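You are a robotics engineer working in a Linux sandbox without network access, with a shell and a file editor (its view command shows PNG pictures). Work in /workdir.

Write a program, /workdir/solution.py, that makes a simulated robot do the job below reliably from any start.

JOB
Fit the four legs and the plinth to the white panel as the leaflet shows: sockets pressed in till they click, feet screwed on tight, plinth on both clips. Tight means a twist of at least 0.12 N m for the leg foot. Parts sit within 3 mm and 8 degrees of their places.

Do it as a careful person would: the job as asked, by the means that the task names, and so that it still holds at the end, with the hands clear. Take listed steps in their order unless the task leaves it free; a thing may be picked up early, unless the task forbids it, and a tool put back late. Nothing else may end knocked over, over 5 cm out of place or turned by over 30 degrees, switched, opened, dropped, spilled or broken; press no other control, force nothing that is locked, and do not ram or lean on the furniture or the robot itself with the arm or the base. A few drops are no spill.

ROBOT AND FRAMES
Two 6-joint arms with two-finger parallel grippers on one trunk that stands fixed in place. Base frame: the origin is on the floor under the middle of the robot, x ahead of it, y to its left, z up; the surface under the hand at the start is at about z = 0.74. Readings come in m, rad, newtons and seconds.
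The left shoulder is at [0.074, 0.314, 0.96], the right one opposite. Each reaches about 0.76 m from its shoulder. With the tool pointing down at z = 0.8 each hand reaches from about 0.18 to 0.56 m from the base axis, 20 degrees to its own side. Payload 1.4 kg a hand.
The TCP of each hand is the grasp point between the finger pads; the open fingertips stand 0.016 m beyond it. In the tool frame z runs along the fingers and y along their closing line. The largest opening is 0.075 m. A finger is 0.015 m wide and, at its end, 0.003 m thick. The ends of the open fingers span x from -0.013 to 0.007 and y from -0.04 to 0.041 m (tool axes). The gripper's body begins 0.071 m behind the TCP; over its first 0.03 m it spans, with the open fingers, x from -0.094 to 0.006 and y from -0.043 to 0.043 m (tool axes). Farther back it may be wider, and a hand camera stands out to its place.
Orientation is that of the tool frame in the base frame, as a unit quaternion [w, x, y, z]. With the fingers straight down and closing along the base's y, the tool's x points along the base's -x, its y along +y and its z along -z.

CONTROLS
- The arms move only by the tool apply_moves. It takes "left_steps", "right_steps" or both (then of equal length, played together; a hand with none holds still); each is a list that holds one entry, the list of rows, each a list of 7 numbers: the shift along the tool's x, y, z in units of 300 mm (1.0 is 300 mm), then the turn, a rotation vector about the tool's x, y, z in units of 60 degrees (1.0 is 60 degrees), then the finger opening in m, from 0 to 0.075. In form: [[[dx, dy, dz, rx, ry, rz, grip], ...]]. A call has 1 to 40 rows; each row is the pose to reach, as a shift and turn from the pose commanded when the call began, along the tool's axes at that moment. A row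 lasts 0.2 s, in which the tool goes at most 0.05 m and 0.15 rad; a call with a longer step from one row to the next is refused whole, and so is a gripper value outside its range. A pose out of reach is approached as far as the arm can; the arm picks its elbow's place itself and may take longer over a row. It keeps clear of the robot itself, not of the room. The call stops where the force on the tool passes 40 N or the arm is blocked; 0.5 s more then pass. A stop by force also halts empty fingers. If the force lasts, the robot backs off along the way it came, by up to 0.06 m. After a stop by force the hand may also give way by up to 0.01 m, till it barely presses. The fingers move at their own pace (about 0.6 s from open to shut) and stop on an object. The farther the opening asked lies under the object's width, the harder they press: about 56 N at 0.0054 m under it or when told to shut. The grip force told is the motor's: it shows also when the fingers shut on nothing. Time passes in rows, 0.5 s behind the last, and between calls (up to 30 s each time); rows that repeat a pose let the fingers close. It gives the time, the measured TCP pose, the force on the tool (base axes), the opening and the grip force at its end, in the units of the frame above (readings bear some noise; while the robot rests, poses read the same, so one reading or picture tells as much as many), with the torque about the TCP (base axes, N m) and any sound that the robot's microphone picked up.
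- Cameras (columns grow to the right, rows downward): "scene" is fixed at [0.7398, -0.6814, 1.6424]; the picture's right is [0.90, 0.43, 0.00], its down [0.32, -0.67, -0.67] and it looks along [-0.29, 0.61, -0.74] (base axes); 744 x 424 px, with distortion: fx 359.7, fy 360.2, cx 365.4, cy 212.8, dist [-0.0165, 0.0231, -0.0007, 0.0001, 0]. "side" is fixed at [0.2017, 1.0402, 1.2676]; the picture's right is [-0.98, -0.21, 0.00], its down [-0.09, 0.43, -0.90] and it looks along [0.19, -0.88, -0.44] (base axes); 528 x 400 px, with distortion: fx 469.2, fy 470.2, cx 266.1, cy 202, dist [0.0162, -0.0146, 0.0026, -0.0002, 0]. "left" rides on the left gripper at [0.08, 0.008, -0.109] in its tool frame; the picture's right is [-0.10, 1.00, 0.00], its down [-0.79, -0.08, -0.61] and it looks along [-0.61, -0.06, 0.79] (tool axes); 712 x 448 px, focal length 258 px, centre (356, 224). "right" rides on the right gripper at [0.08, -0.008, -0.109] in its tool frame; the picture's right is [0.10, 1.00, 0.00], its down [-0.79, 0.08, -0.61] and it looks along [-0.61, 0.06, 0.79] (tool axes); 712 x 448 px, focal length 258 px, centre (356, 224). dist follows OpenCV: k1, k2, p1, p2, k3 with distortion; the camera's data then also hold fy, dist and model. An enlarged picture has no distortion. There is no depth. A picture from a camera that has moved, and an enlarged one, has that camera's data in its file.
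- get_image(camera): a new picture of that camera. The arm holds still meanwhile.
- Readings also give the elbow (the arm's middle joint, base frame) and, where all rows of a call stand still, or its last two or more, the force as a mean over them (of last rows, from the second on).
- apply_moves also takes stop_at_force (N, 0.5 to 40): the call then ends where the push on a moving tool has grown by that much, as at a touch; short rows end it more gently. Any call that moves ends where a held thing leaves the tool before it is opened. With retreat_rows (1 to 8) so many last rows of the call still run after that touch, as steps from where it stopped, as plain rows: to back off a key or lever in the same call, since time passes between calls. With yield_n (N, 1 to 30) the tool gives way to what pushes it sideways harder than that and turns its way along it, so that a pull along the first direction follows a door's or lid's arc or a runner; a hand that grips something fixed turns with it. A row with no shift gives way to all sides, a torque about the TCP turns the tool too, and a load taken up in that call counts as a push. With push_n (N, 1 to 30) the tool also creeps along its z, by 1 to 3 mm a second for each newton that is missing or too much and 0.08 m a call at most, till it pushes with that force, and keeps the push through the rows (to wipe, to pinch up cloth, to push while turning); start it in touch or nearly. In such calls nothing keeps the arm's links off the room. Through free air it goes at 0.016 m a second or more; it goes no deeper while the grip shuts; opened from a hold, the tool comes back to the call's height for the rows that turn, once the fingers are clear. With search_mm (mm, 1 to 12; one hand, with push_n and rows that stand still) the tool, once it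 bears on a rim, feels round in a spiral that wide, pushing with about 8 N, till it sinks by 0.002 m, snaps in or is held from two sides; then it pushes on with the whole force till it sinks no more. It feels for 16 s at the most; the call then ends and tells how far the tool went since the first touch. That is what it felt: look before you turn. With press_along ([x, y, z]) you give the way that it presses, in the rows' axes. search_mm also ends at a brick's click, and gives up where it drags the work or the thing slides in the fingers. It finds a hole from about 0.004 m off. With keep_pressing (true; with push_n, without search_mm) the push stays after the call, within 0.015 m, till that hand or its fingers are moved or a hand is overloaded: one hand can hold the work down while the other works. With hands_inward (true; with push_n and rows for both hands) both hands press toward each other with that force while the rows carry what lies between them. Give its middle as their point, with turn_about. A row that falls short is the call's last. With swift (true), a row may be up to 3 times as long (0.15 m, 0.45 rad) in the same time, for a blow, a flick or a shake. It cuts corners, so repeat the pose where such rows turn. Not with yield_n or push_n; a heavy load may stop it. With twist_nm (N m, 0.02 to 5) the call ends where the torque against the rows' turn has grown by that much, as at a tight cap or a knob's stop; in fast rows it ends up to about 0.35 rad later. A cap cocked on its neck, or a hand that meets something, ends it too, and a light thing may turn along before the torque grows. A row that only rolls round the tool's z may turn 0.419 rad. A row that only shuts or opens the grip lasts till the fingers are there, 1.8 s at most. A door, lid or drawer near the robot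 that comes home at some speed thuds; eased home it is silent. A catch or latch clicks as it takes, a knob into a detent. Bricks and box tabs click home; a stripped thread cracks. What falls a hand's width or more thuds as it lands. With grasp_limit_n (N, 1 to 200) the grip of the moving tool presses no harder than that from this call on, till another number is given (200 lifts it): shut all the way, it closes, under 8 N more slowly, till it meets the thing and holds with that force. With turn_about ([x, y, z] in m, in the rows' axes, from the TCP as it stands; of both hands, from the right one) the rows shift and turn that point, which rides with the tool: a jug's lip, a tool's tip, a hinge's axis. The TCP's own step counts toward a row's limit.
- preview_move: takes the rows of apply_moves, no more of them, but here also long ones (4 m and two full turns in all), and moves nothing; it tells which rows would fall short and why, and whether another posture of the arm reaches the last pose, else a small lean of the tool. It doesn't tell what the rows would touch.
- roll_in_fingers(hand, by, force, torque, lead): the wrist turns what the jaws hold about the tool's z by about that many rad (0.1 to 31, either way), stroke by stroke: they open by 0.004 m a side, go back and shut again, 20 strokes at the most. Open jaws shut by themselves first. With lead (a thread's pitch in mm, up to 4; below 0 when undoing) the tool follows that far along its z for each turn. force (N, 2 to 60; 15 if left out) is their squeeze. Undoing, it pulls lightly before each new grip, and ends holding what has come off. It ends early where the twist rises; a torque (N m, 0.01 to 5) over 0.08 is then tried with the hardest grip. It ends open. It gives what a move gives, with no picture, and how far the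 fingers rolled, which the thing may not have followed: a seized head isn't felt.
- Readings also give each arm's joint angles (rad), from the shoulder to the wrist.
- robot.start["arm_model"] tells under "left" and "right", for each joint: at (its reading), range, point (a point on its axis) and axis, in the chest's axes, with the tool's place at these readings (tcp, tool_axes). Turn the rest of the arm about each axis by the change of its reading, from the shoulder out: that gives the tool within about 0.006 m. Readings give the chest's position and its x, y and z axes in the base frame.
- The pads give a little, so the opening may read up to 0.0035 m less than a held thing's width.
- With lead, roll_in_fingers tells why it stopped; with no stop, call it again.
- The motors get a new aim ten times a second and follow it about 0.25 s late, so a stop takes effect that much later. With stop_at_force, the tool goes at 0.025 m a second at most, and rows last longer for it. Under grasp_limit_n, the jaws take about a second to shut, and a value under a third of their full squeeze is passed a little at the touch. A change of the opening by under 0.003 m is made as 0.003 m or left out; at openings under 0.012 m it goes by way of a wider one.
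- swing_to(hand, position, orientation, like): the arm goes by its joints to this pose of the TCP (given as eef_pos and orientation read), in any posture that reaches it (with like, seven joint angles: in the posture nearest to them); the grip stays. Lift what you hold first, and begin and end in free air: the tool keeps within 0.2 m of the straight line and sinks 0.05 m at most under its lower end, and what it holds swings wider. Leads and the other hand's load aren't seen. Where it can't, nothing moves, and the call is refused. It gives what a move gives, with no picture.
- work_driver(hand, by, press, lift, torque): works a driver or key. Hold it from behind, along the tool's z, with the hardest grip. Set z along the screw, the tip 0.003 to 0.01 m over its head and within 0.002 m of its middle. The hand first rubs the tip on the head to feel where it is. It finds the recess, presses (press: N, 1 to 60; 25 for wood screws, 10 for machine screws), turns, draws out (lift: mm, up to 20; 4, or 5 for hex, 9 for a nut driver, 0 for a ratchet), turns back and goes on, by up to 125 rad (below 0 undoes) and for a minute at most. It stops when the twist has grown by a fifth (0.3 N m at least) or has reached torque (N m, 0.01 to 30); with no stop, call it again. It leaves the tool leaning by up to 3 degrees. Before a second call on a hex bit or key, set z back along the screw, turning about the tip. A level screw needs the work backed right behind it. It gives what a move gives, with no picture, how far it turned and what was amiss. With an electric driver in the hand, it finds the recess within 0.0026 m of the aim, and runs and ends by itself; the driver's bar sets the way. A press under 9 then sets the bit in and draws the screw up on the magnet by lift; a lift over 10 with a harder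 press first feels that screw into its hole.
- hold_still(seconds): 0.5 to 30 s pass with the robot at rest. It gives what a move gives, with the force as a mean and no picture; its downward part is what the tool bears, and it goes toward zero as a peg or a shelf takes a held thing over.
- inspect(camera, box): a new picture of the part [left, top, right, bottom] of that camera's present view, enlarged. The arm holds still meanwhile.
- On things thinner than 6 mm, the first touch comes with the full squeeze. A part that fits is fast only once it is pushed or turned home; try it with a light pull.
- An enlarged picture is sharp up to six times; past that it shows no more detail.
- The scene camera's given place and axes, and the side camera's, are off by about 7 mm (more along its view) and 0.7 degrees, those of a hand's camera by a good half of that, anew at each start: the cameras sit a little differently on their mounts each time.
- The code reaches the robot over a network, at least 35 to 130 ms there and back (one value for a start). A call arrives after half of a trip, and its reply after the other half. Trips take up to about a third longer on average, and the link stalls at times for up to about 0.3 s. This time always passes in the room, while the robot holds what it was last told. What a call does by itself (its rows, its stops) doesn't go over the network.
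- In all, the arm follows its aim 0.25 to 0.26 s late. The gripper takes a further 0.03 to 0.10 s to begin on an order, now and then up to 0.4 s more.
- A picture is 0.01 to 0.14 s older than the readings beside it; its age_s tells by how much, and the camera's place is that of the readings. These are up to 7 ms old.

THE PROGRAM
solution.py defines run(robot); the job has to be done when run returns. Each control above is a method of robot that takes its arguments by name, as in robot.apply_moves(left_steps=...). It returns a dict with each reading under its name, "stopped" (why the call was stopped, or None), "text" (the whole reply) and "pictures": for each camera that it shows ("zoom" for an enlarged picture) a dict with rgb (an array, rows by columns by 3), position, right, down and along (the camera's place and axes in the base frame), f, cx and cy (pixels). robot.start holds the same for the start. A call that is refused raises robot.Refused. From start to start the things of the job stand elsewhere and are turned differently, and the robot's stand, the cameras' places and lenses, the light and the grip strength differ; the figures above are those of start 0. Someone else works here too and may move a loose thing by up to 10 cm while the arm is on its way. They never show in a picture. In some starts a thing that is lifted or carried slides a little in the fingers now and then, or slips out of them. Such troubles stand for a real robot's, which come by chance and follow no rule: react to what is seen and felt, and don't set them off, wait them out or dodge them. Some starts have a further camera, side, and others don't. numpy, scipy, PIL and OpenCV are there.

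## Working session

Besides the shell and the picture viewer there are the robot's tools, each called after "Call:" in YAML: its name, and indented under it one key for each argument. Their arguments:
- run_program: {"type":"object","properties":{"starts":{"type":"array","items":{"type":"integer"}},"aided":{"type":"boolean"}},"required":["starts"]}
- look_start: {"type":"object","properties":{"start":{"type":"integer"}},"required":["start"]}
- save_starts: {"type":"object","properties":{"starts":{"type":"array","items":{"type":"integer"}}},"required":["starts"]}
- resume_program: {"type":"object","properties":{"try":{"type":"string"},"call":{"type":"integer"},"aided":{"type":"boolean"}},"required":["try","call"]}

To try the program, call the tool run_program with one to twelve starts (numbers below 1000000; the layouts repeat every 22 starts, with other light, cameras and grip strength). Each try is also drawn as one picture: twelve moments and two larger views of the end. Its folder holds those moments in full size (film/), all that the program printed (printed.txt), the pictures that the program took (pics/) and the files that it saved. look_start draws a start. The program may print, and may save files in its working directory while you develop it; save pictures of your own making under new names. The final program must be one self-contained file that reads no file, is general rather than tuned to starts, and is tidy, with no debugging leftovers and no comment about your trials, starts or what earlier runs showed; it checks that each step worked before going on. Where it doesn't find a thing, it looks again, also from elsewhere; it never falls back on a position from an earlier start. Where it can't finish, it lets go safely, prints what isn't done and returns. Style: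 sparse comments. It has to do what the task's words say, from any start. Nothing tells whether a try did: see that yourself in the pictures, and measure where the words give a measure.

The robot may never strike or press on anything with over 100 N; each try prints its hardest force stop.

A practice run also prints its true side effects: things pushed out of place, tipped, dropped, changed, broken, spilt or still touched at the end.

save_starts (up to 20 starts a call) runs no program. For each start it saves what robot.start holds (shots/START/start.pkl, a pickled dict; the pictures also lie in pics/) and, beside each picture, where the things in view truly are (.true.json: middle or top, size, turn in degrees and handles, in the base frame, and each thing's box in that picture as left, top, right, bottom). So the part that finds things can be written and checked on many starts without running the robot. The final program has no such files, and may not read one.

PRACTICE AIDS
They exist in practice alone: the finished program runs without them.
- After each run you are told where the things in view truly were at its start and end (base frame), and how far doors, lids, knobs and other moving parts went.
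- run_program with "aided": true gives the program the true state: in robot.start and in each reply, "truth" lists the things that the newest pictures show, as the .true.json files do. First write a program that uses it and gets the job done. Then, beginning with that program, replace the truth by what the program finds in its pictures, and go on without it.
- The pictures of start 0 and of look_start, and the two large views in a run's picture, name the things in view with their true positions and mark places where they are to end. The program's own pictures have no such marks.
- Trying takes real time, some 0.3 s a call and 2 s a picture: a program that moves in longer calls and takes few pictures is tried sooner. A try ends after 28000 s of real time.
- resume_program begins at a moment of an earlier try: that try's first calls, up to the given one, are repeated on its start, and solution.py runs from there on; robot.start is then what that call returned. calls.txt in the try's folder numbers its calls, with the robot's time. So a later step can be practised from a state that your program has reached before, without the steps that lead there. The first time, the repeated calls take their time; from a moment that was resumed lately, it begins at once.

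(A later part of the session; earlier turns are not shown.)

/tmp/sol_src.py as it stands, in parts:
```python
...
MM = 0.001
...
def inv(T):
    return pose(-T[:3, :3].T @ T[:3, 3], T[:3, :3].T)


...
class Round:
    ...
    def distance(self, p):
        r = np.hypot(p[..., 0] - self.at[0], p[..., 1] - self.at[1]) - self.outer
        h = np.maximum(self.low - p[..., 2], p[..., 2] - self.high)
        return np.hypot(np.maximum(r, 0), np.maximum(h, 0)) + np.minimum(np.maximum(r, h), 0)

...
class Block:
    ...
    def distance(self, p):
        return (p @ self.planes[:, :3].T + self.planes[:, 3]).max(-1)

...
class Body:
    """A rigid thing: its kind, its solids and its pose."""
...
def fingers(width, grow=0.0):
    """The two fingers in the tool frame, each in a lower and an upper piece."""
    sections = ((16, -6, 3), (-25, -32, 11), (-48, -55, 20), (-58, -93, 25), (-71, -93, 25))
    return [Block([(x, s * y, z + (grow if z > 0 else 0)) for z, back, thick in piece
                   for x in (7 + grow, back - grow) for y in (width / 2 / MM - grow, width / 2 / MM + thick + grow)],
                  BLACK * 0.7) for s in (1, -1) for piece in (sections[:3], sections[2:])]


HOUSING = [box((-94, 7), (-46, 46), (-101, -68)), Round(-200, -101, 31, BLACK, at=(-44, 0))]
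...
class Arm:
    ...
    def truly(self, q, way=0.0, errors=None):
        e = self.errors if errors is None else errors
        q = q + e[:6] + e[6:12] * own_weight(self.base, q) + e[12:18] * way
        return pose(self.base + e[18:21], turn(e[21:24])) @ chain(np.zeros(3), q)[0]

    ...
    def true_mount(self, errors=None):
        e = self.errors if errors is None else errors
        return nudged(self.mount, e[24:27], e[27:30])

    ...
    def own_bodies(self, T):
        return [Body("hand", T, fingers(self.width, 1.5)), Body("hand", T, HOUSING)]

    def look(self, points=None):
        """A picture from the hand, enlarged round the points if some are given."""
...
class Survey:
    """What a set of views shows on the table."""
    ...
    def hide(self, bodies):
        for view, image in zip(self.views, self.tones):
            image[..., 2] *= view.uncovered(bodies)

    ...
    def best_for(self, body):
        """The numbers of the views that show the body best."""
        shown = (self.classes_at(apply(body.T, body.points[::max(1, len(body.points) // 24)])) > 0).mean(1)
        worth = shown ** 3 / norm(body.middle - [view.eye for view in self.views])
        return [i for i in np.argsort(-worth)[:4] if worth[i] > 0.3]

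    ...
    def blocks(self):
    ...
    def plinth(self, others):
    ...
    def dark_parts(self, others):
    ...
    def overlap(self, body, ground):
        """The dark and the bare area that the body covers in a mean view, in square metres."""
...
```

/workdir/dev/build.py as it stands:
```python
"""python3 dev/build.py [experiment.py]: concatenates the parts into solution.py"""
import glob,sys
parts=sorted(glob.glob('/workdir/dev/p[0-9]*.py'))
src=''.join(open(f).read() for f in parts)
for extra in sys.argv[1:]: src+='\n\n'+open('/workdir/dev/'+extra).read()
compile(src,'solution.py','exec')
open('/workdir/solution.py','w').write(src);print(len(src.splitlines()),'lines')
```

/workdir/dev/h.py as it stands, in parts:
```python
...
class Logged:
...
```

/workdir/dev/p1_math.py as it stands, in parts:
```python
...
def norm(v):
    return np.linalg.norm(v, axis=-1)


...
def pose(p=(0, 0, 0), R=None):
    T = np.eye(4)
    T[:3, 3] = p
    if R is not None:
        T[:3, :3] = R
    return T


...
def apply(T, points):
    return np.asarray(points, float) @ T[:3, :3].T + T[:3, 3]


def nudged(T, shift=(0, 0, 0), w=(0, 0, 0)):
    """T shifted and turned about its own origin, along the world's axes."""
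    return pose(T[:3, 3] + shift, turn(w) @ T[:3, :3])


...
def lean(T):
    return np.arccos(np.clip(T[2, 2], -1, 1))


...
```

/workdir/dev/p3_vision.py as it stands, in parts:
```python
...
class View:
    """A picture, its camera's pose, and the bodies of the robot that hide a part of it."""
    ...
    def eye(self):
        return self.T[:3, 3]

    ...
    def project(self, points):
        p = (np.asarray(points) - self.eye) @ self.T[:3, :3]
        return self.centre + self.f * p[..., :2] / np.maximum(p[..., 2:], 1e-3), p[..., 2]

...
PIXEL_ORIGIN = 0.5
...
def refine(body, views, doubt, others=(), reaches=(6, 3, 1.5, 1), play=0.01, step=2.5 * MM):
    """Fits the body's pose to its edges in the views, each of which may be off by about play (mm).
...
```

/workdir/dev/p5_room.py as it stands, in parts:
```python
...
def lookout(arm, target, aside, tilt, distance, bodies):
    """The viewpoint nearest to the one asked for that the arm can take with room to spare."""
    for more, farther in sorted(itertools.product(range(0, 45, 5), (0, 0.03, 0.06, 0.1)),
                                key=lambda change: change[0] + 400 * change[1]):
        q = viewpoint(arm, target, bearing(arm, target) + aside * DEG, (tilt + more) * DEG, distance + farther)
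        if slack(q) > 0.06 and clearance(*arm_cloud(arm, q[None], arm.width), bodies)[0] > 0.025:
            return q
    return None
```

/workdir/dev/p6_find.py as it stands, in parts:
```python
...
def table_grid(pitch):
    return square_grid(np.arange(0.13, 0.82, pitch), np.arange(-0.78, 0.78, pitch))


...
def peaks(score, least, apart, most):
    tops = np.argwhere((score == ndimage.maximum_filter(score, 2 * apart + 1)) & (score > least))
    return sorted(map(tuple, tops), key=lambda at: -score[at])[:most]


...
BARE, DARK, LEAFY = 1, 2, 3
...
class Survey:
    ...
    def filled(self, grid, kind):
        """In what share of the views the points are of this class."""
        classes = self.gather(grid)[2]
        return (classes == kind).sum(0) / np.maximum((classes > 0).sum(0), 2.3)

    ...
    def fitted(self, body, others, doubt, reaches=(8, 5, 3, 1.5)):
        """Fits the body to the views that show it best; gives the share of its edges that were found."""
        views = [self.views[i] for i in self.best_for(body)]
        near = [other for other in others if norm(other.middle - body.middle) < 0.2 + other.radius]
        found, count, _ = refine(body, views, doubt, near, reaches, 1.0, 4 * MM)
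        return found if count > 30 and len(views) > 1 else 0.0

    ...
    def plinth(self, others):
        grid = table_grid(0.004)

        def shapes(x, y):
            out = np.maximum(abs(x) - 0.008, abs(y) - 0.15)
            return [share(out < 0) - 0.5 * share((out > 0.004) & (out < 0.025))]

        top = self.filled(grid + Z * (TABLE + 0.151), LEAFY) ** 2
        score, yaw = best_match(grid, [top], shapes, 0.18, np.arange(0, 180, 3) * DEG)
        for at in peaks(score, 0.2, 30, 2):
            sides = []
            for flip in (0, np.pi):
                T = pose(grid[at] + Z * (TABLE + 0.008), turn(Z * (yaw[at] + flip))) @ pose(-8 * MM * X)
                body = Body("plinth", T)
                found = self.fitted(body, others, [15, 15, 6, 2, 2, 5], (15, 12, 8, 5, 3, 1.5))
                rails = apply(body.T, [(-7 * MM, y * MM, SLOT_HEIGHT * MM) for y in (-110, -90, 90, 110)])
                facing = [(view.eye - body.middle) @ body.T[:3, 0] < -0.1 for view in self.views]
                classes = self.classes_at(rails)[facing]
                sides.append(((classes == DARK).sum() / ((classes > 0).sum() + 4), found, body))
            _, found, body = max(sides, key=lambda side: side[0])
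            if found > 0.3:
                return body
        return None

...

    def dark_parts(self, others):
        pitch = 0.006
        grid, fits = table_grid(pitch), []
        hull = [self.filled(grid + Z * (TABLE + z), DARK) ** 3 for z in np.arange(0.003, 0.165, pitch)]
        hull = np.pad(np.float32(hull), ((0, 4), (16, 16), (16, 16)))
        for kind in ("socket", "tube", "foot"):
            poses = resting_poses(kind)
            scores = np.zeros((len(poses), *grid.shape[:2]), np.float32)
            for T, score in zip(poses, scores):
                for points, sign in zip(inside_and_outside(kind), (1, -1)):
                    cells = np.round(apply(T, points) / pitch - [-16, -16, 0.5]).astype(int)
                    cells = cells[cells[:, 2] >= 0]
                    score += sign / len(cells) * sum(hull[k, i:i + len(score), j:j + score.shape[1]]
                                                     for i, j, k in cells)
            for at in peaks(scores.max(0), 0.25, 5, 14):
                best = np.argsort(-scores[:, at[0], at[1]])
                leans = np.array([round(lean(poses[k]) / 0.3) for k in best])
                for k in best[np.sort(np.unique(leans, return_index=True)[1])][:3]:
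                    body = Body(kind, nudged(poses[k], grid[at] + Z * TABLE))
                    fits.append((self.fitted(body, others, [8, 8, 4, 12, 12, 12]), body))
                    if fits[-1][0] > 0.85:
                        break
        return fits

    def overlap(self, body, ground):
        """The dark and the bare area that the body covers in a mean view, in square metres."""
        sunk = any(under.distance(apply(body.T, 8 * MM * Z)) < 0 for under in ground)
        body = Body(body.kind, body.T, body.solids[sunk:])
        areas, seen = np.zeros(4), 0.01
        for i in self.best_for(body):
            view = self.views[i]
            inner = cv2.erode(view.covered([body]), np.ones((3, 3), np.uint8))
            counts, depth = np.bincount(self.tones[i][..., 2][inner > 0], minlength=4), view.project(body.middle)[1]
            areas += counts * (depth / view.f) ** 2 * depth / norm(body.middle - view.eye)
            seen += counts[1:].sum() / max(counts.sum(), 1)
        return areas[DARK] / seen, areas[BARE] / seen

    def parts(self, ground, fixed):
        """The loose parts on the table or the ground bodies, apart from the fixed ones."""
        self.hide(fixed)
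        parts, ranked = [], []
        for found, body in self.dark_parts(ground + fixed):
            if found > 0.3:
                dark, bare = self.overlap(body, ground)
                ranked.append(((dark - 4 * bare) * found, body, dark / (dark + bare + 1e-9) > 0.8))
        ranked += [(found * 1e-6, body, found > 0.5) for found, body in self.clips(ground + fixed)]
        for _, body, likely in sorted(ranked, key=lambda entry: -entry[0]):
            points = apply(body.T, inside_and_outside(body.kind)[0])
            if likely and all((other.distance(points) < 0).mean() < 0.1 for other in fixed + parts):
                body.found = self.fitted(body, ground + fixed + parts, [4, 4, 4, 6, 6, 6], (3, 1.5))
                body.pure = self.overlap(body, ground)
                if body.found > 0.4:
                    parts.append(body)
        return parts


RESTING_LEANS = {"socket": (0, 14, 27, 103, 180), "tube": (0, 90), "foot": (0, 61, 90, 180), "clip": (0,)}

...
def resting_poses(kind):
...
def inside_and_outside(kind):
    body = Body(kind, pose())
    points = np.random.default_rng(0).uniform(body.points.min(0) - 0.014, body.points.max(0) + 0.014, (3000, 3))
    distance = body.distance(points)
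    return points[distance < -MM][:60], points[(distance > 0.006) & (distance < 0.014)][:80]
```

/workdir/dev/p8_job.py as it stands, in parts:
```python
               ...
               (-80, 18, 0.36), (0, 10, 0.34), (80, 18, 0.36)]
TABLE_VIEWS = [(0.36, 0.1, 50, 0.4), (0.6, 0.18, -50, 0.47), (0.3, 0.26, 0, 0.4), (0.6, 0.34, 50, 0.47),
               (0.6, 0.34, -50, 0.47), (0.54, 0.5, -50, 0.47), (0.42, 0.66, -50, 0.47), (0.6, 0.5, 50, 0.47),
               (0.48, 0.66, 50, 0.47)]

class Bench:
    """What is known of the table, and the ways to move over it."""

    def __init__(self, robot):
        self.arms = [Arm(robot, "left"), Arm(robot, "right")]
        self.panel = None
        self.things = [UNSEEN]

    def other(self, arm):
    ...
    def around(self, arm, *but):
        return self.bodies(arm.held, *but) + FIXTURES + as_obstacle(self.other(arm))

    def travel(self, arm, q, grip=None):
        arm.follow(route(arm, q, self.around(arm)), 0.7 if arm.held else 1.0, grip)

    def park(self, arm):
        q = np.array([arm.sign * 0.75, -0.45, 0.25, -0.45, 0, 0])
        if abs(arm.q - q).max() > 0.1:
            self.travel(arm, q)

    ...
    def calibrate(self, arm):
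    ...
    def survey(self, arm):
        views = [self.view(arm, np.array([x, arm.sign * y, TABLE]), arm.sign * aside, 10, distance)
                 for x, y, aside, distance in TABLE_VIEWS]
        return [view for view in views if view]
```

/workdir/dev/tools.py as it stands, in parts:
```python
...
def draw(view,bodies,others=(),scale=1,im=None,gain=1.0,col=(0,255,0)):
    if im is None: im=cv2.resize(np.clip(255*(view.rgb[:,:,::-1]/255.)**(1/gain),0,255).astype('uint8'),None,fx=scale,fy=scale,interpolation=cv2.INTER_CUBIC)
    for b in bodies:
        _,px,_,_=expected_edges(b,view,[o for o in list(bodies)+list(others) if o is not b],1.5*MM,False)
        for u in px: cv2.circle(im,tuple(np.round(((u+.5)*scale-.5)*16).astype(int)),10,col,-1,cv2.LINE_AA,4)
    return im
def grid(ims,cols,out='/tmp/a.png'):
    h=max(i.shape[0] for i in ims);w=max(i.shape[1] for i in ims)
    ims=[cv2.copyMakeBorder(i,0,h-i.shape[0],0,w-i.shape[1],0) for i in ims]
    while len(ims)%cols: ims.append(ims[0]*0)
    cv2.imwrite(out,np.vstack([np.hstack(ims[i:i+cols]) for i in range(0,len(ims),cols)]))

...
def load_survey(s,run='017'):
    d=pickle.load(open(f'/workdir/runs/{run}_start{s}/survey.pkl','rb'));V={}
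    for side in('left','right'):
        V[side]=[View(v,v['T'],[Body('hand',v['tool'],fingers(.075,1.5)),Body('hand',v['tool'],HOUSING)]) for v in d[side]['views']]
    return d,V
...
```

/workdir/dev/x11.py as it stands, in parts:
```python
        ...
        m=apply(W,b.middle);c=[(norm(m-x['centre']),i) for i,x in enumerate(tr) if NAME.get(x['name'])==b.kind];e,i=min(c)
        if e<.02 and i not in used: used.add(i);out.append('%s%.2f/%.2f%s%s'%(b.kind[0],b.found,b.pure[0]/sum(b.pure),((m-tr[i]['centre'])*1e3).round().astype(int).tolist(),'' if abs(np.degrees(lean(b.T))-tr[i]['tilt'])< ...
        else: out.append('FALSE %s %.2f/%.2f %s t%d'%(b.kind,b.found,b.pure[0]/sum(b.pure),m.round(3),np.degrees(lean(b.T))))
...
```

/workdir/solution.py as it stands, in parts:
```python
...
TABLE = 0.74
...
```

```bash
cd /workdir/dev; cat > x15.py <<'E'
from tools import *
import sys
s=int(sys.argv[2]);p=np.array(list(map(float,sys.argv[3:6])));kind=sys.argv[6]
d,V=load_survey(s,sys.argv[1]);S=Survey(V['left']+V['right']);panel=Body('panel',d['panel'])
P=np.array([.41 if d['panel'][0,3]<.43 else .46,round(d['panel'][1,3]/.05)*.05,.758]);W=pose(P)@inv(d['panel']);p=apply(inv(W),p)
bl=S.blocks();pl=S.plinth([panel]);S.hide([pl]);g=[panel]+bl
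F=[(f,b) for f,b in S.dark_parts(g+[pl]) if norm(b.middle-p)<.04]
for f,b in F:
    dk,br=S.overlap(b,g);print(b.kind,'f%.2f'%f,'lean %d'%np.degrees(lean(b.T)),((b.middle-p)*1e3).round(),'dark %.0f bare %.0f'%(dk*1e6,br*1e6))
ims=[];b=max([x for x in F if x[1].kind==kind],key=lambda x:x[0])[1]
for i in S.best_for(b):
    v=S.views[i];px,dp=v.project(p);u,w=np.clip(px.astype(int),40,[670,400]);ims.append(draw(v,[b],g,scale=4,gain=1.4)[4*(w-40):4*(w+40),4*(u-40):4*(u+40)])
grid(ims,4,sys.argv[7])
E
python3 x15.py 018 0 0.495 0.362 0.761 socket /tmp/b1.png; echo; python3 x15.py 018 0 0.486 -0.242 0.768 foot /tmp/b2.png; echo;  python3 x15.py 018 8 0.301 0.207 0.761 socket /tmp/b3.png; python3 -c "
import cv2,numpy as np
I=[cv2.imread('/tmp/b%d.png'%i)[:360] for i in (1,2,3)];cv2.imwrite('/tmp/a.png',np.vstack(I))"
```

```text
socket f0.23 lean 96 [ 5. -1.  6.] dark 1514 bare 271
socket f0.23 lean 14 [ 2. -1. -0.] dark 1881 bare 336
socket f0.29 lean 29 [ 3. -1. -0.] dark 1923 bare 287
tube f0.28 lean 87 [  7. -35.  -4.] dark 2487 bare 1141
foot f0.20 lean 55 [-2. -3. -2.] dark 1443 bare 225
foot f0.29 lean 92 [ 1. -8.  3.] dark 1448 bare 234
foot f0.24 lean 3 [ 1. -5. -0.] dark 1502 bare 291

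socket f0.23 lean 28 [ 2. -4.  6.] dark 1328 bare 437
socket f0.23 lean 11 [ 1. -4. 12.] dark 1388 bare 847
socket f0.24 lean 98 [-0. -5. 16.] dark 1266 bare 450
foot f0.30 lean 81 [  0. -10.  15.] dark 1297 bare 504
foot f0.13 lean 63 [ 1. -9.  8.] dark 957 bare 358
foot f0.67 lean 2 [ 0. -0. -1.] dark 1194 bare 332

socket f0.28 lean 104 [-4. -1.  0.] dark 1840 bare 159
socket f0.33 lean 26 [-2.  1. -1.] dark 1958 bare 275
socket f0.22 lean 13 [-4. -1.  1.] dark 1895 bare 344
tube f0.13 lean 91 [  1. -35.  -6.] dark 1595 bare 2103
foot f0.30 lean 64 [ 2. -3. -4.] dark 1630 bare 162
foot f0.32 lean 96 [ 4. -3.  1.] dark 1572 bare 160
foot f0.22 lean 174 [ 3. -1. 19.] dark 1555 bare 327
```

View /tmp/a.png

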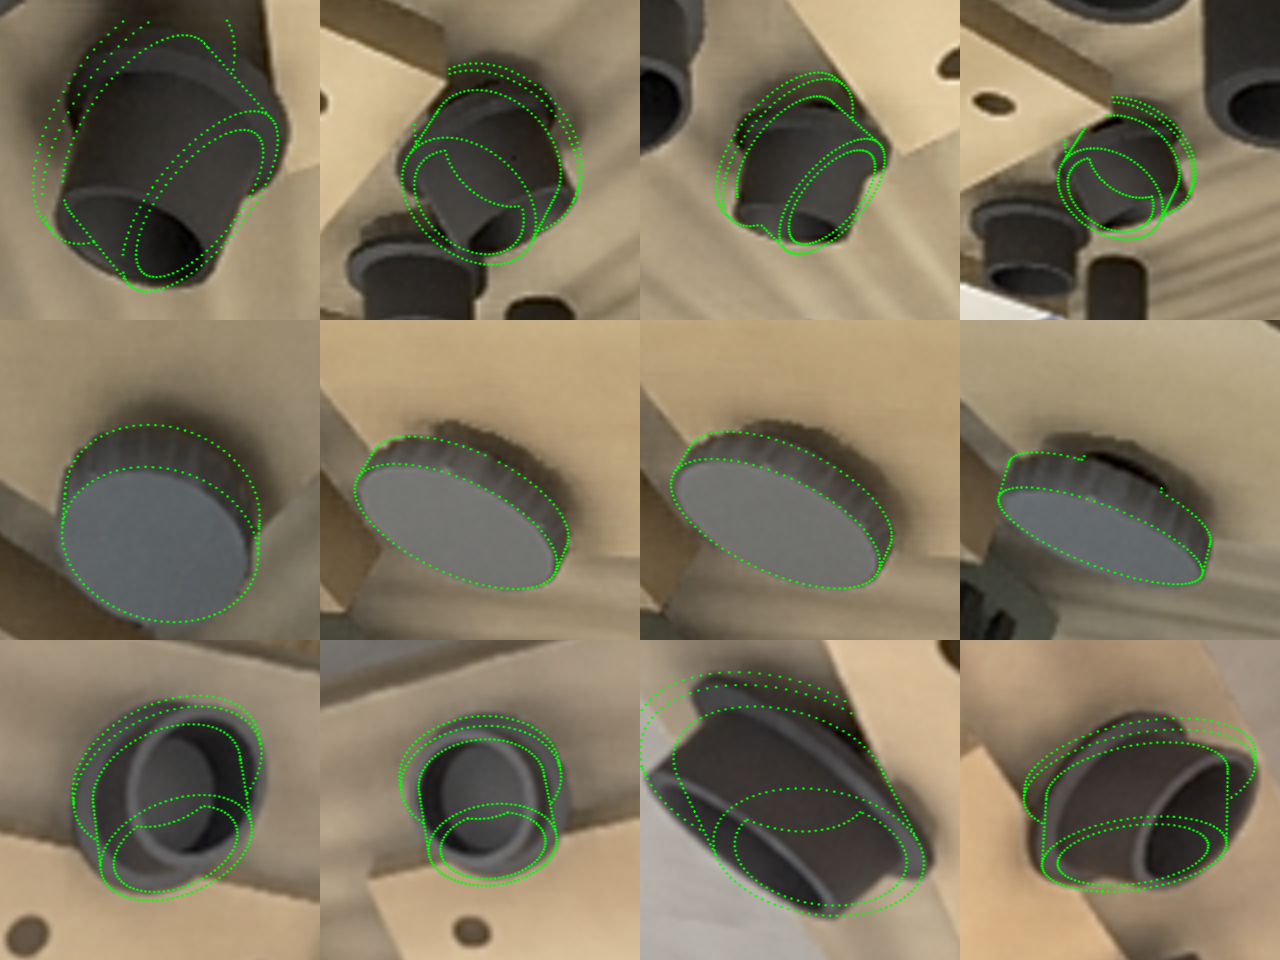

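```bash
cd /workdir/dev; python3 - <<'E'
s=open('p6_find.py').read()
i=s.index('    def dark_parts(');j=s.index('    def overlap(')
s=s[:i]+'''    def dark_guesses(self):
        """Resting poses that fill the space which is dark in all views, likeliest first."""
        pitch = 0.006
        grid, guesses = table_grid(pitch), []
        hull = [self.filled(grid + Z * (TABLE + z), DARK) ** 3 for z in np.arange(0.003, 0.165, pitch)]
        hull = np.pad(np.float32(hull), ((0, 4), (16, 16), (16, 16)))
        for kind in ("socket", "tube", "foot"):
            poses = resting_poses(kind)
            scores = np.zeros((len(poses), *grid.shape[:2]), np.float32)
            for T, score in zip(poses, scores):
                for points, sign in zip(inside_and_outside(kind), (1, -1)):
                    cells = np.round(apply(T, points) / pitch - [-16, -16, 0.5]).astype(int)
                    cells = cells[cells[:, 2] >= 0]
                    score += sign / len(cells) * sum(hull[k, i:i + len(score), j:j + score.shape[1]]
                                                     for i, j, k in cells)
            for i, j in peaks(scores.max(0), 0.22, 5, 14):
                near = np.s_[max(i - 2, 0):i + 3, max(j - 2, 0):j + 3]
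                for T, score in zip(poses, scores):
                    weight = np.exp(40 * score[near])[..., None]
                    at = (grid[near] * weight).sum((0, 1)) / weight.sum() + Z * TABLE
                    if score[near].max() > 0.6 * scores[:, i, j].max():
                        guesses.append((score[near].max() + 0.2 * (lean(T) < 0.1), kind, nudged(T, at)))
        return [guess[1:] for guess in sorted(guesses, key=lambda guess: -guess[0])]

    def dark_parts(self, others):
        fits = []
        for kind, T in self.dark_guesses():
            body = Body(kind, T)
            tried = [found for found, old in fits if norm(old.middle - body.middle) < 0.025]
            taken = any(found > 0.68 and old.distance(body.middle) < 0.015 for found, old in fits)
            if not taken and len(tried) < 50 and len(fits) < 400:
                fits.append((self.fitted(body, others, [8, 8, 4, 12, 12, 12]), body))
        return fits

'''+s[j:]
s=s.replace("ranked.append(((dark - 4 * bare) * found, body, dark / (dark + bare + 1e-9) > 0.8))","ranked.append((max(dark - bare, 0) * found ** 2, body, dark > 2.3 * bare))")
s=s.replace("if found > 0.3:\n                dark","if found > 0.4:\n                dark")
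s=s.replace("(found * 1e-6, body","(found * 1e-7, body")
s=s.replace('''RESTING_LEANS = {"socket": (0, 14, 27, 103, 180)''','''RESTING_LEANS = {"socket": (0, 27, 103, 180)''')
open('p6_find.py','w').write(s)
E
sed -i "s/print('start',s,'t %.1f %.1f %.1f'%(t1-t,t2-t1,t3-t2),len(bl),'plinth'.*$/print(s,'t %.1f'%(t3-t),len(bl),bool(pl),end='')/; s/out.append('%s%.2f\/%.2f%s%s'%(b.kind\[0\],b.found,b.pure\[0\]\/sum(b.pure),((m-tr\[i\]\['centre'\])\*1e3).round().astype(int).tolist(),/out.append('%s%.2f:%d%s'%(b.kind[0],b.found,e*1e3,/" x11.py
python3 x11.py 018 0 3 8 10 13 19 | grep -v 'MISSED \[\]';  python3 x11.py 017 0 3 8 10 13 14 17 19 | grep -v 'MISSED \[\]'
```

```text
0 t 15.2 2 True   t0.80:1 t0.79:1 t0.74:3 t0.78:3 s0.86:2 s0.82:0 f0.81:0 s0.76:1 f0.76:1 s0.70:1 f0.62:1 f0.63:1 c0.94:1 c0.94:1
3 t 14.6 2 True   t0.81:0 t0.78:2 t0.76:1 t0.75:2 s0.76:2 s0.76:2 s0.80:2 f0.71:1 f0.73:0 f0.84:4 s0.84:2 f0.57:1 FALSE tube 0.42/0.74 [0.503 0.763 0.756] t89 c0.99:1 c0.92:2
8 t 14.7 2 True   t0.69:2 t0.65:1 t0.62:0 t0.58:1 s0.73:1 f0.74:1 s0.71:2 s0.70:0 f0.83:1 s0.68:0 f0.86:1 f0.71:1 c0.93:1 c0.78:0
10 t 18.0 2 True   t0.69:0 t0.58:4 t0.50:4 t0.56:2 s0.74:1 s0.70:1 f0.71:0 f0.66:1 f0.69:1 s0.60:3 f0.62:5 s0.69:4 c0.86:3 c0.69:5
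13 t 18.0 2 True   t0.68:4 t0.71:2 t0.70:5 t0.54:1 s0.76:1 f0.74:0 s0.68:5 s0.55:2 f0.73:1 f0.65:1 s0.53:4 f0.73:2 c0.92:1 c0.81:2
19 t 18.4 2 True   t0.68:2 t0.65:0 f0.85:1 t0.57:3 s0.74:1 t0.58:2 s0.68:2 s0.62:0 f0.76:0 s0.63:3 f0.71:0 c0.94:1 c0.85:1
   MISSED [('leg foot', [0.364, -0.641, 0.762], 0)]
0 t 12.2 2 True   t0.82:2 t0.81:1 t0.83:2 t0.83:2 f0.82:2 s0.77:0 s0.79:1 s0.84:0 f0.77:0 f0.75:3 s0.70:0 f0.80:2 FALSE tube 0.44/0.90 [0.435 0.71  0.755] t89 FALSE foot 0.49/0.81 [ 0.641 -0.614  0.762] t60 c0.94:0 c0.92:0
3 t 16.1 2 True   t0.86:2 t0.80:1 t0.76:1 t0.76:2 s0.80:1 s0.78:1 s0.75:1 f0.76:5 f0.78:1 f0.73:5 f0.68:1 FALSE foot 0.49/0.90 [0.296 0.568 0.756] t63 FALSE foot 0.40/0.73 [ 0.578 -0.65   0.765] t90 c0.96:1 c0.93:2
   MISSED [('leg socket', [0.293, 0.571, 0.76], 0)]
8 t 11.1 2 True   t0.78:4 t0.73:2 t0.81:2 t0.84:3 s0.79:0 f0.79:0 s0.73:2 f0.82:1 s0.67:2 f0.76:0 s0.71:1 f0.75:1 c0.92:1 c0.90:1
10 t 16.1 2 True   t0.79:1 t0.84:3 t0.86:2 s0.77:2 t0.60:5 s0.70:3 f0.71:0 s0.70:1 f0.68:2 f0.72:4 f0.73:3 s0.49:6 c0.94:2 c0.97:3
13 t 16.6 2 True   t0.80:3 t0.72:4 t0.67:2 s0.74:2 t0.62:1 s0.73:2 f0.75:5 s0.75:0 f0.68:0 f0.69:1 f0.78:1 s0.63:2 c0.94:3 c0.93:1
14 t 13.1 2 True   t0.82:2 t0.85:2 t0.75:1 t0.69:0 f0.83:2 s0.78:0 f0.81:0 s0.74:2 s0.73:1 f0.77:0 s0.70:0 f0.72:1 c0.93:2 c0.93:1
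17 t 8.9 2 True   t0.85:2 t0.80:4 t0.77:4 t0.84:3 s0.87:1 s0.90:2 s0.82:3 s0.83:2 f0.84:1 f0.72:0 f0.78:1 f0.79:1 c0.94:4 c0.94:1
19 t 12.5 2 True   t0.82:1 t0.77:0 t0.69:2 t0.77:1 s0.77:1 f0.82:2 s0.73:1 f0.74:2 f0.77:1 s0.70:0 FALSE socket 0.58/0.85 [ 0.368 -0.654  0.763] t119 s0.55:4 c0.94:1 c0.92:0
   MISSED [('leg foot', [0.364, -0.641, 0.762], 0)]
```

```bash
cd /workdir/dev; python3 - <<'E'
s=open('p8_job.py').read()
i=s.index('TABLE_VIEWS =');j=s.index('class Bench')
s=s[:i]+'''TABLE_VIEWS = [(0.56, 0.1, 0), (0.34, 0.2, -20), (0.58, 0.28, 25), (0.3, 0.36, 0), (0.58, 0.42, -25),
               (0.3, 0.54, 20), (0.5, 0.56, 25), (0.42, 0.64, -20)]


'''+s[j:]
s=s.replace('''arm.sign * aside, 10, distance)
                 for x, y, aside, distance in TABLE_VIEWS]''','''arm.sign * aside, 10, 0.42)
                 for x, y, aside in TABLE_VIEWS]''')
open('p8_job.py','w').write(s)
s=open('p5_room.py').read()
s=s.replace('''itertools.product(range(0, 45, 5), (0, 0.03, 0.06, 0.1)),
                                key=lambda change: change[0] + 400 * change[1]):''','''itertools.product(range(0, 50, 5), (0, 0.03, 0.06, 0.1, -0.04)),
                                key=lambda change: change[0] + 400 * abs(change[1])):''')
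open('p5_room.py','w').write(s)
E
cat > e3.py <<'E'
def packed(v): return dict(rgb=v.rgb,f=v.f,cx=v.centre[0]+PIXEL_ORIGIN,cy=v.centre[1]+PIXEL_ORIGIN,T=v.T,hidden=[(b.T) for b in v.hidden],width=v.width)
def run(robot):
  try: run2(robot)
  except Trouble: traceback.print_exc();print(open('log.txt').read()[-600:])
def run2(robot):
    B=Bench(Logged(robot));out={};V=[]
    B.park(B.arms[1])
    for arm in B.arms:
        views=B.calibrate(arm)+B.survey(arm)
        for v in views: v.T=arm.truly(v.q,v.way)@arm.true_mount();v.hidden=arm.own_bodies(arm.truly(v.q,v.way))
        V+=views;B.park(arm)
    S=Survey(V);bl=S.blocks();pl=S.plinth([B.panel]);parts=S.parts([B.panel]+bl,[pl])
    B.things=[B.panel,pl,Body('rest',pl.T)]+bl+parts
    print([(p.kind,round(p.found,2)) for p in parts])
    for kind in ('socket','tube','clip','foot','plinth','panel'):
        arm=B.arms[kind in('foot','plinth')]
        c=sorted([b for b in B.things if b.kind==kind],key=lambda b:abs(norm((b.middle-arm.base)[:2])-.4))
        for k,b in enumerate(c[:2]):
            tg=b.middle if kind!='plinth' else apply(b.T,[-.004,-.1,.03])
            if kind=='panel': tg=apply(b.T,[-.095,.1,0])
            L=[]
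            for asd,tilt in ([(0,0),(45,15),(-45,15),(0,40),(-70,35),(70,35)] if kind!='plinth' else [(-40,20),(-60,40),(-80,10),(-80,40),(-20,0),(-100,20)]):
                q=lookout(arm,tg,asd,tilt,.24,B.around(arm))
                if q is None: continue
                try: B.travel(arm,q)
                except Trouble: continue
                L.append(packed(arm.look(tg+(.07 if kind=='tube' else .038)*np.r_[np.eye(3),-np.eye(3)])))
            out[kind,k]=(b.T,L)
        B.park(arm)
    out['things']=[(b.kind,b.T) for b in B.things]
    pickle.dump(out,open('close.pkl','wb'))
E
python3 build.py h.py e3.py
```

```text
1196 lines
```

Call:
run_program:
  starts: [3,8]

```text
start 3: the program ran to its end; ended at 337 s after 205 calls; force stops 0; side effects: none; picture: runs/019_start3/film.png
truly, at the start (base frame, m): leg tube middle [0.367, 0.498, 0.803], turned 76.0 degrees; leg tube middle [0.538, 0.553, 0.803], turned -91.0 degrees; leg tube middle [0.558, 0.332, 0.803], turned 159.0 degrees; leg tube middle [0.435, 0.505, 0.803], turned -42.0 degrees; plinth clip middle [0.622, 0.422, 0.748], turned 1.0 degrees; plinth clip middle [0.537, 0.405, 0.748], turned -128.0 degrees; plinth board middle [0.495, -0.309, 0.82], turned 175.0 degrees; leg socket middle [0.293, 0.571, 0.76], turned 16.0 degrees; leg socket middle [0.299, 0.324, 0.761], turned 38.0 degrees; leg socket middle [0.444, 0.414, 0.767], turned -90.0 degrees; leg socket middle [0.3, 0.408, 0.761], turned 172.0 degrees; leg foot middle [0.338, -0.126, 0.762], turned -115.0 degrees; leg foot middle [0.547, -0.414, 0.762], turned -106.0 degrees; leg foot middle [0.337, -0.213, 0.762], turned -71.0 degrees; leg foot middle [0.636, -0.115, 0.762], turned -154.0 degrees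; end unit floor middle [0.46, 0.1, 0.749], turned -90.0 degrees
truly, at the end (base frame, m): leg tube middle [0.367, 0.498, 0.803], turned 76.0 degrees; leg tube middle [0.538, 0.553, 0.803], turned -91.0 degrees; leg tube middle [0.558, 0.332, 0.803], turned 159.0 degrees; leg tube middle [0.435, 0.505, 0.803], turned -42.0 degrees; plinth clip middle [0.622, 0.422, 0.748], turned 1.0 degrees; plinth clip middle [0.537, 0.405, 0.748], turned -128.0 degrees; plinth board middle [0.495, -0.309, 0.82], turned 175.0 degrees; leg socket middle [0.293, 0.571, 0.76], turned 16.0 degrees; leg socket middle [0.299, 0.324, 0.761], turned 38.0 degrees; leg socket middle [0.444, 0.414, 0.767], turned -90.0 degrees; leg socket middle [0.3, 0.408, 0.761], turned 172.0 degrees; leg foot middle [0.338, -0.126, 0.762], turned -115.0 degrees; leg foot middle [0.547, -0.414, 0.762], turned -106.0 degrees; leg foot middle [0.337, -0.213, 0.762], turned -71.0 degrees; leg foot middle [0.636, -0.115, 0.762], turned -154.0 degrees; socket block middle [0.4, 0.37, 0.749], turned -90.0 degrees
[('tube', np.float64(0.85)), ('tube', np.float64(0.83)), ('tube', np.float64(0.78)), ('socket', np.float64(0.81)), ('tube', np.float64(0.78)), ('socket', np.float64(0.78)), ('socket', np.float64(0.75)), ('foot', np.float64(0.78)), ('foot', np.float64(0.79)), ('socket', np.float64(0.74)), ('foot', np.float64(0.72)), ('foot', np.float64(0.62)), ('clip', np.float64(0.95)), ('clip', np.float64(0.93))]

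start 8: the program ran to its end; ended at 323 s after 212 calls; force stops 0; side effects: none; picture: runs/019_start8/film.png
truly, at the start (base frame, m): leg tube middle [0.435, 0.36, 0.803], turned -158.0 degrees; leg tube middle [0.411, 0.453, 0.803], turned -90.0 degrees; leg tube middle [0.629, 0.066, 0.803], turned 5.0 degrees; leg tube middle [0.628, 0.243, 0.803], turned 64.0 degrees; plinth clip middle [0.629, 0.412, 0.748], turned -169.0 degrees; plinth clip middle [0.545, 0.188, 0.748], turned 114.0 degrees; plinth board middle [0.502, -0.448, 0.82], turned -179.0 degrees; leg socket middle [0.335, 0.315, 0.761], turned -131.0 degrees; leg socket middle [0.301, 0.207, 0.761], turned 61.0 degrees; leg socket middle [0.531, 0.469, 0.76], turned -64.0 degrees; leg socket middle [0.556, 0.273, 0.76], turned 4.0 degrees; leg foot middle [0.421, -0.275, 0.768], turned -89.0 degrees; leg foot middle [0.333, -0.263, 0.762], turned 135.0 degrees; leg foot middle [0.57, -0.312, 0.758], turned 88.0 degrees; leg foot middle [0.666, -0.222, 0.762], turned -4.0 degrees; end unit floor middle [0.46, -0.05, 0.749], turned -90.0 degrees
truly, at the end (base frame, m): leg tube middle [0.435, 0.36, 0.803], turned -158.0 degrees; leg tube middle [0.411, 0.453, 0.803], turned -90.0 degrees; leg tube middle [0.629, 0.066, 0.803], turned 5.0 degrees; leg tube middle [0.628, 0.243, 0.803], turned 64.0 degrees; plinth clip middle [0.629, 0.412, 0.748], turned -169.0 degrees; plinth clip middle [0.545, 0.188, 0.748], turned 114.0 degrees; plinth board middle [0.502, -0.448, 0.82], turned -179.0 degrees; leg socket middle [0.335, 0.315, 0.761], turned -131.0 degrees; leg socket middle [0.301, 0.207, 0.761], turned 61.0 degrees; leg socket middle [0.531, 0.469, 0.76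], turned -64.0 degrees; leg socket middle [0.556, 0.273, 0.76], turned 4.0 degrees; leg foot middle [0.421, -0.275, 0.768], turned -89.0 degrees; leg foot middle [0.333, -0.263, 0.762], turned 135.0 degrees; leg foot middle [0.57, -0.312, 0.758], turned 88.0 degrees; leg foot middle [0.666, -0.222, 0.762], turned -4.0 degrees; plinth rest middle [0.502, -0.452, 0.757], turned -89.0 degrees
[('tube', np.float64(0.75)), ('tube', np.float64(0.71)), ('tube', np.float64(0.78)), ('tube', np.float64(0.78)), ('foot', np.float64(0.76)), ('socket', np.float64(0.69)), ('socket', np.float64(0.73)), ('foot', np.float64(0.82)), ('socket', np.float64(0.68)), ('foot', np.float64(0.72)), ('socket', np.float64(0.66)), ('foot', np.float64(0.74)), ('clip', np.float64(0.93)), ('clip', np.float64(0.91))]
```

```bash
cd /workdir/dev; cat >> tools.py <<'E'
def unpack(p): return View(p,p['T'],[Body('hand',p['hidden'][0],fingers(p['width'],1.5)),Body('hand',p['hidden'][0],HOUSING)])
E
cat > x16.py <<'E'
from tools import *
d=pickle.load(open('../runs/019_start3/close.pkl','rb'));ims=[]
TH=[Body(k,T) for k,T in d['things']]
for key,idx in ((('socket',0),(0,3)),(('tube',0),(0,3)),(('clip',0),(0,1,3)),(('foot',0),(3,)),(('plinth',0),(0,1,2)),(('panel',0),(0,))):
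    T,L=d[key];V=[unpack(p) for p in L];b=Body(key[0],T);oth=[o for o in TH if norm(o.T[:3,3]-T[:3,3])>1e-6 and o.kind!='rest']
    print(key,len(V),refine(b,V,[3,3,3,3,3,5],oth,(4,2,1,.6),1.0,1.5*MM)[:2])
    for i in idx:
        v=V[min(i,len(V)-1)];bb=Body(key[0],b.T);refine(bb,[v],[1,1,1,.3,.3,.3],oth,(2,1,.6),.01,1.5*MM)
        im=draw(v,[bb],oth,gain=1.5 if key[0] in('socket','tube','plinth') else 1);ims.append(cv2.resize(im,(712,448))[:,116:596])
grid(ims,4)
print(V[0].rgb.shape,V[0].f)
E
python3 x16.py
```

```text
('socket', 0) 6 (np.float64(0.6884441719159373), 1235)
('tube', 0) 6 (np.float64(0.8184541641701618), 1366)
('clip', 0) 6 (np.float64(0.651133664435327), 855)
('foot', 0) 5 (np.float64(0.5824421543846005), 450)
('plinth', 0) 5 (np.float64(0.40309974831103457), 561)
('panel', 0) 6 (np.float64(0.6222222222222222), 168)
(448, 712, 3) 1321.6
```

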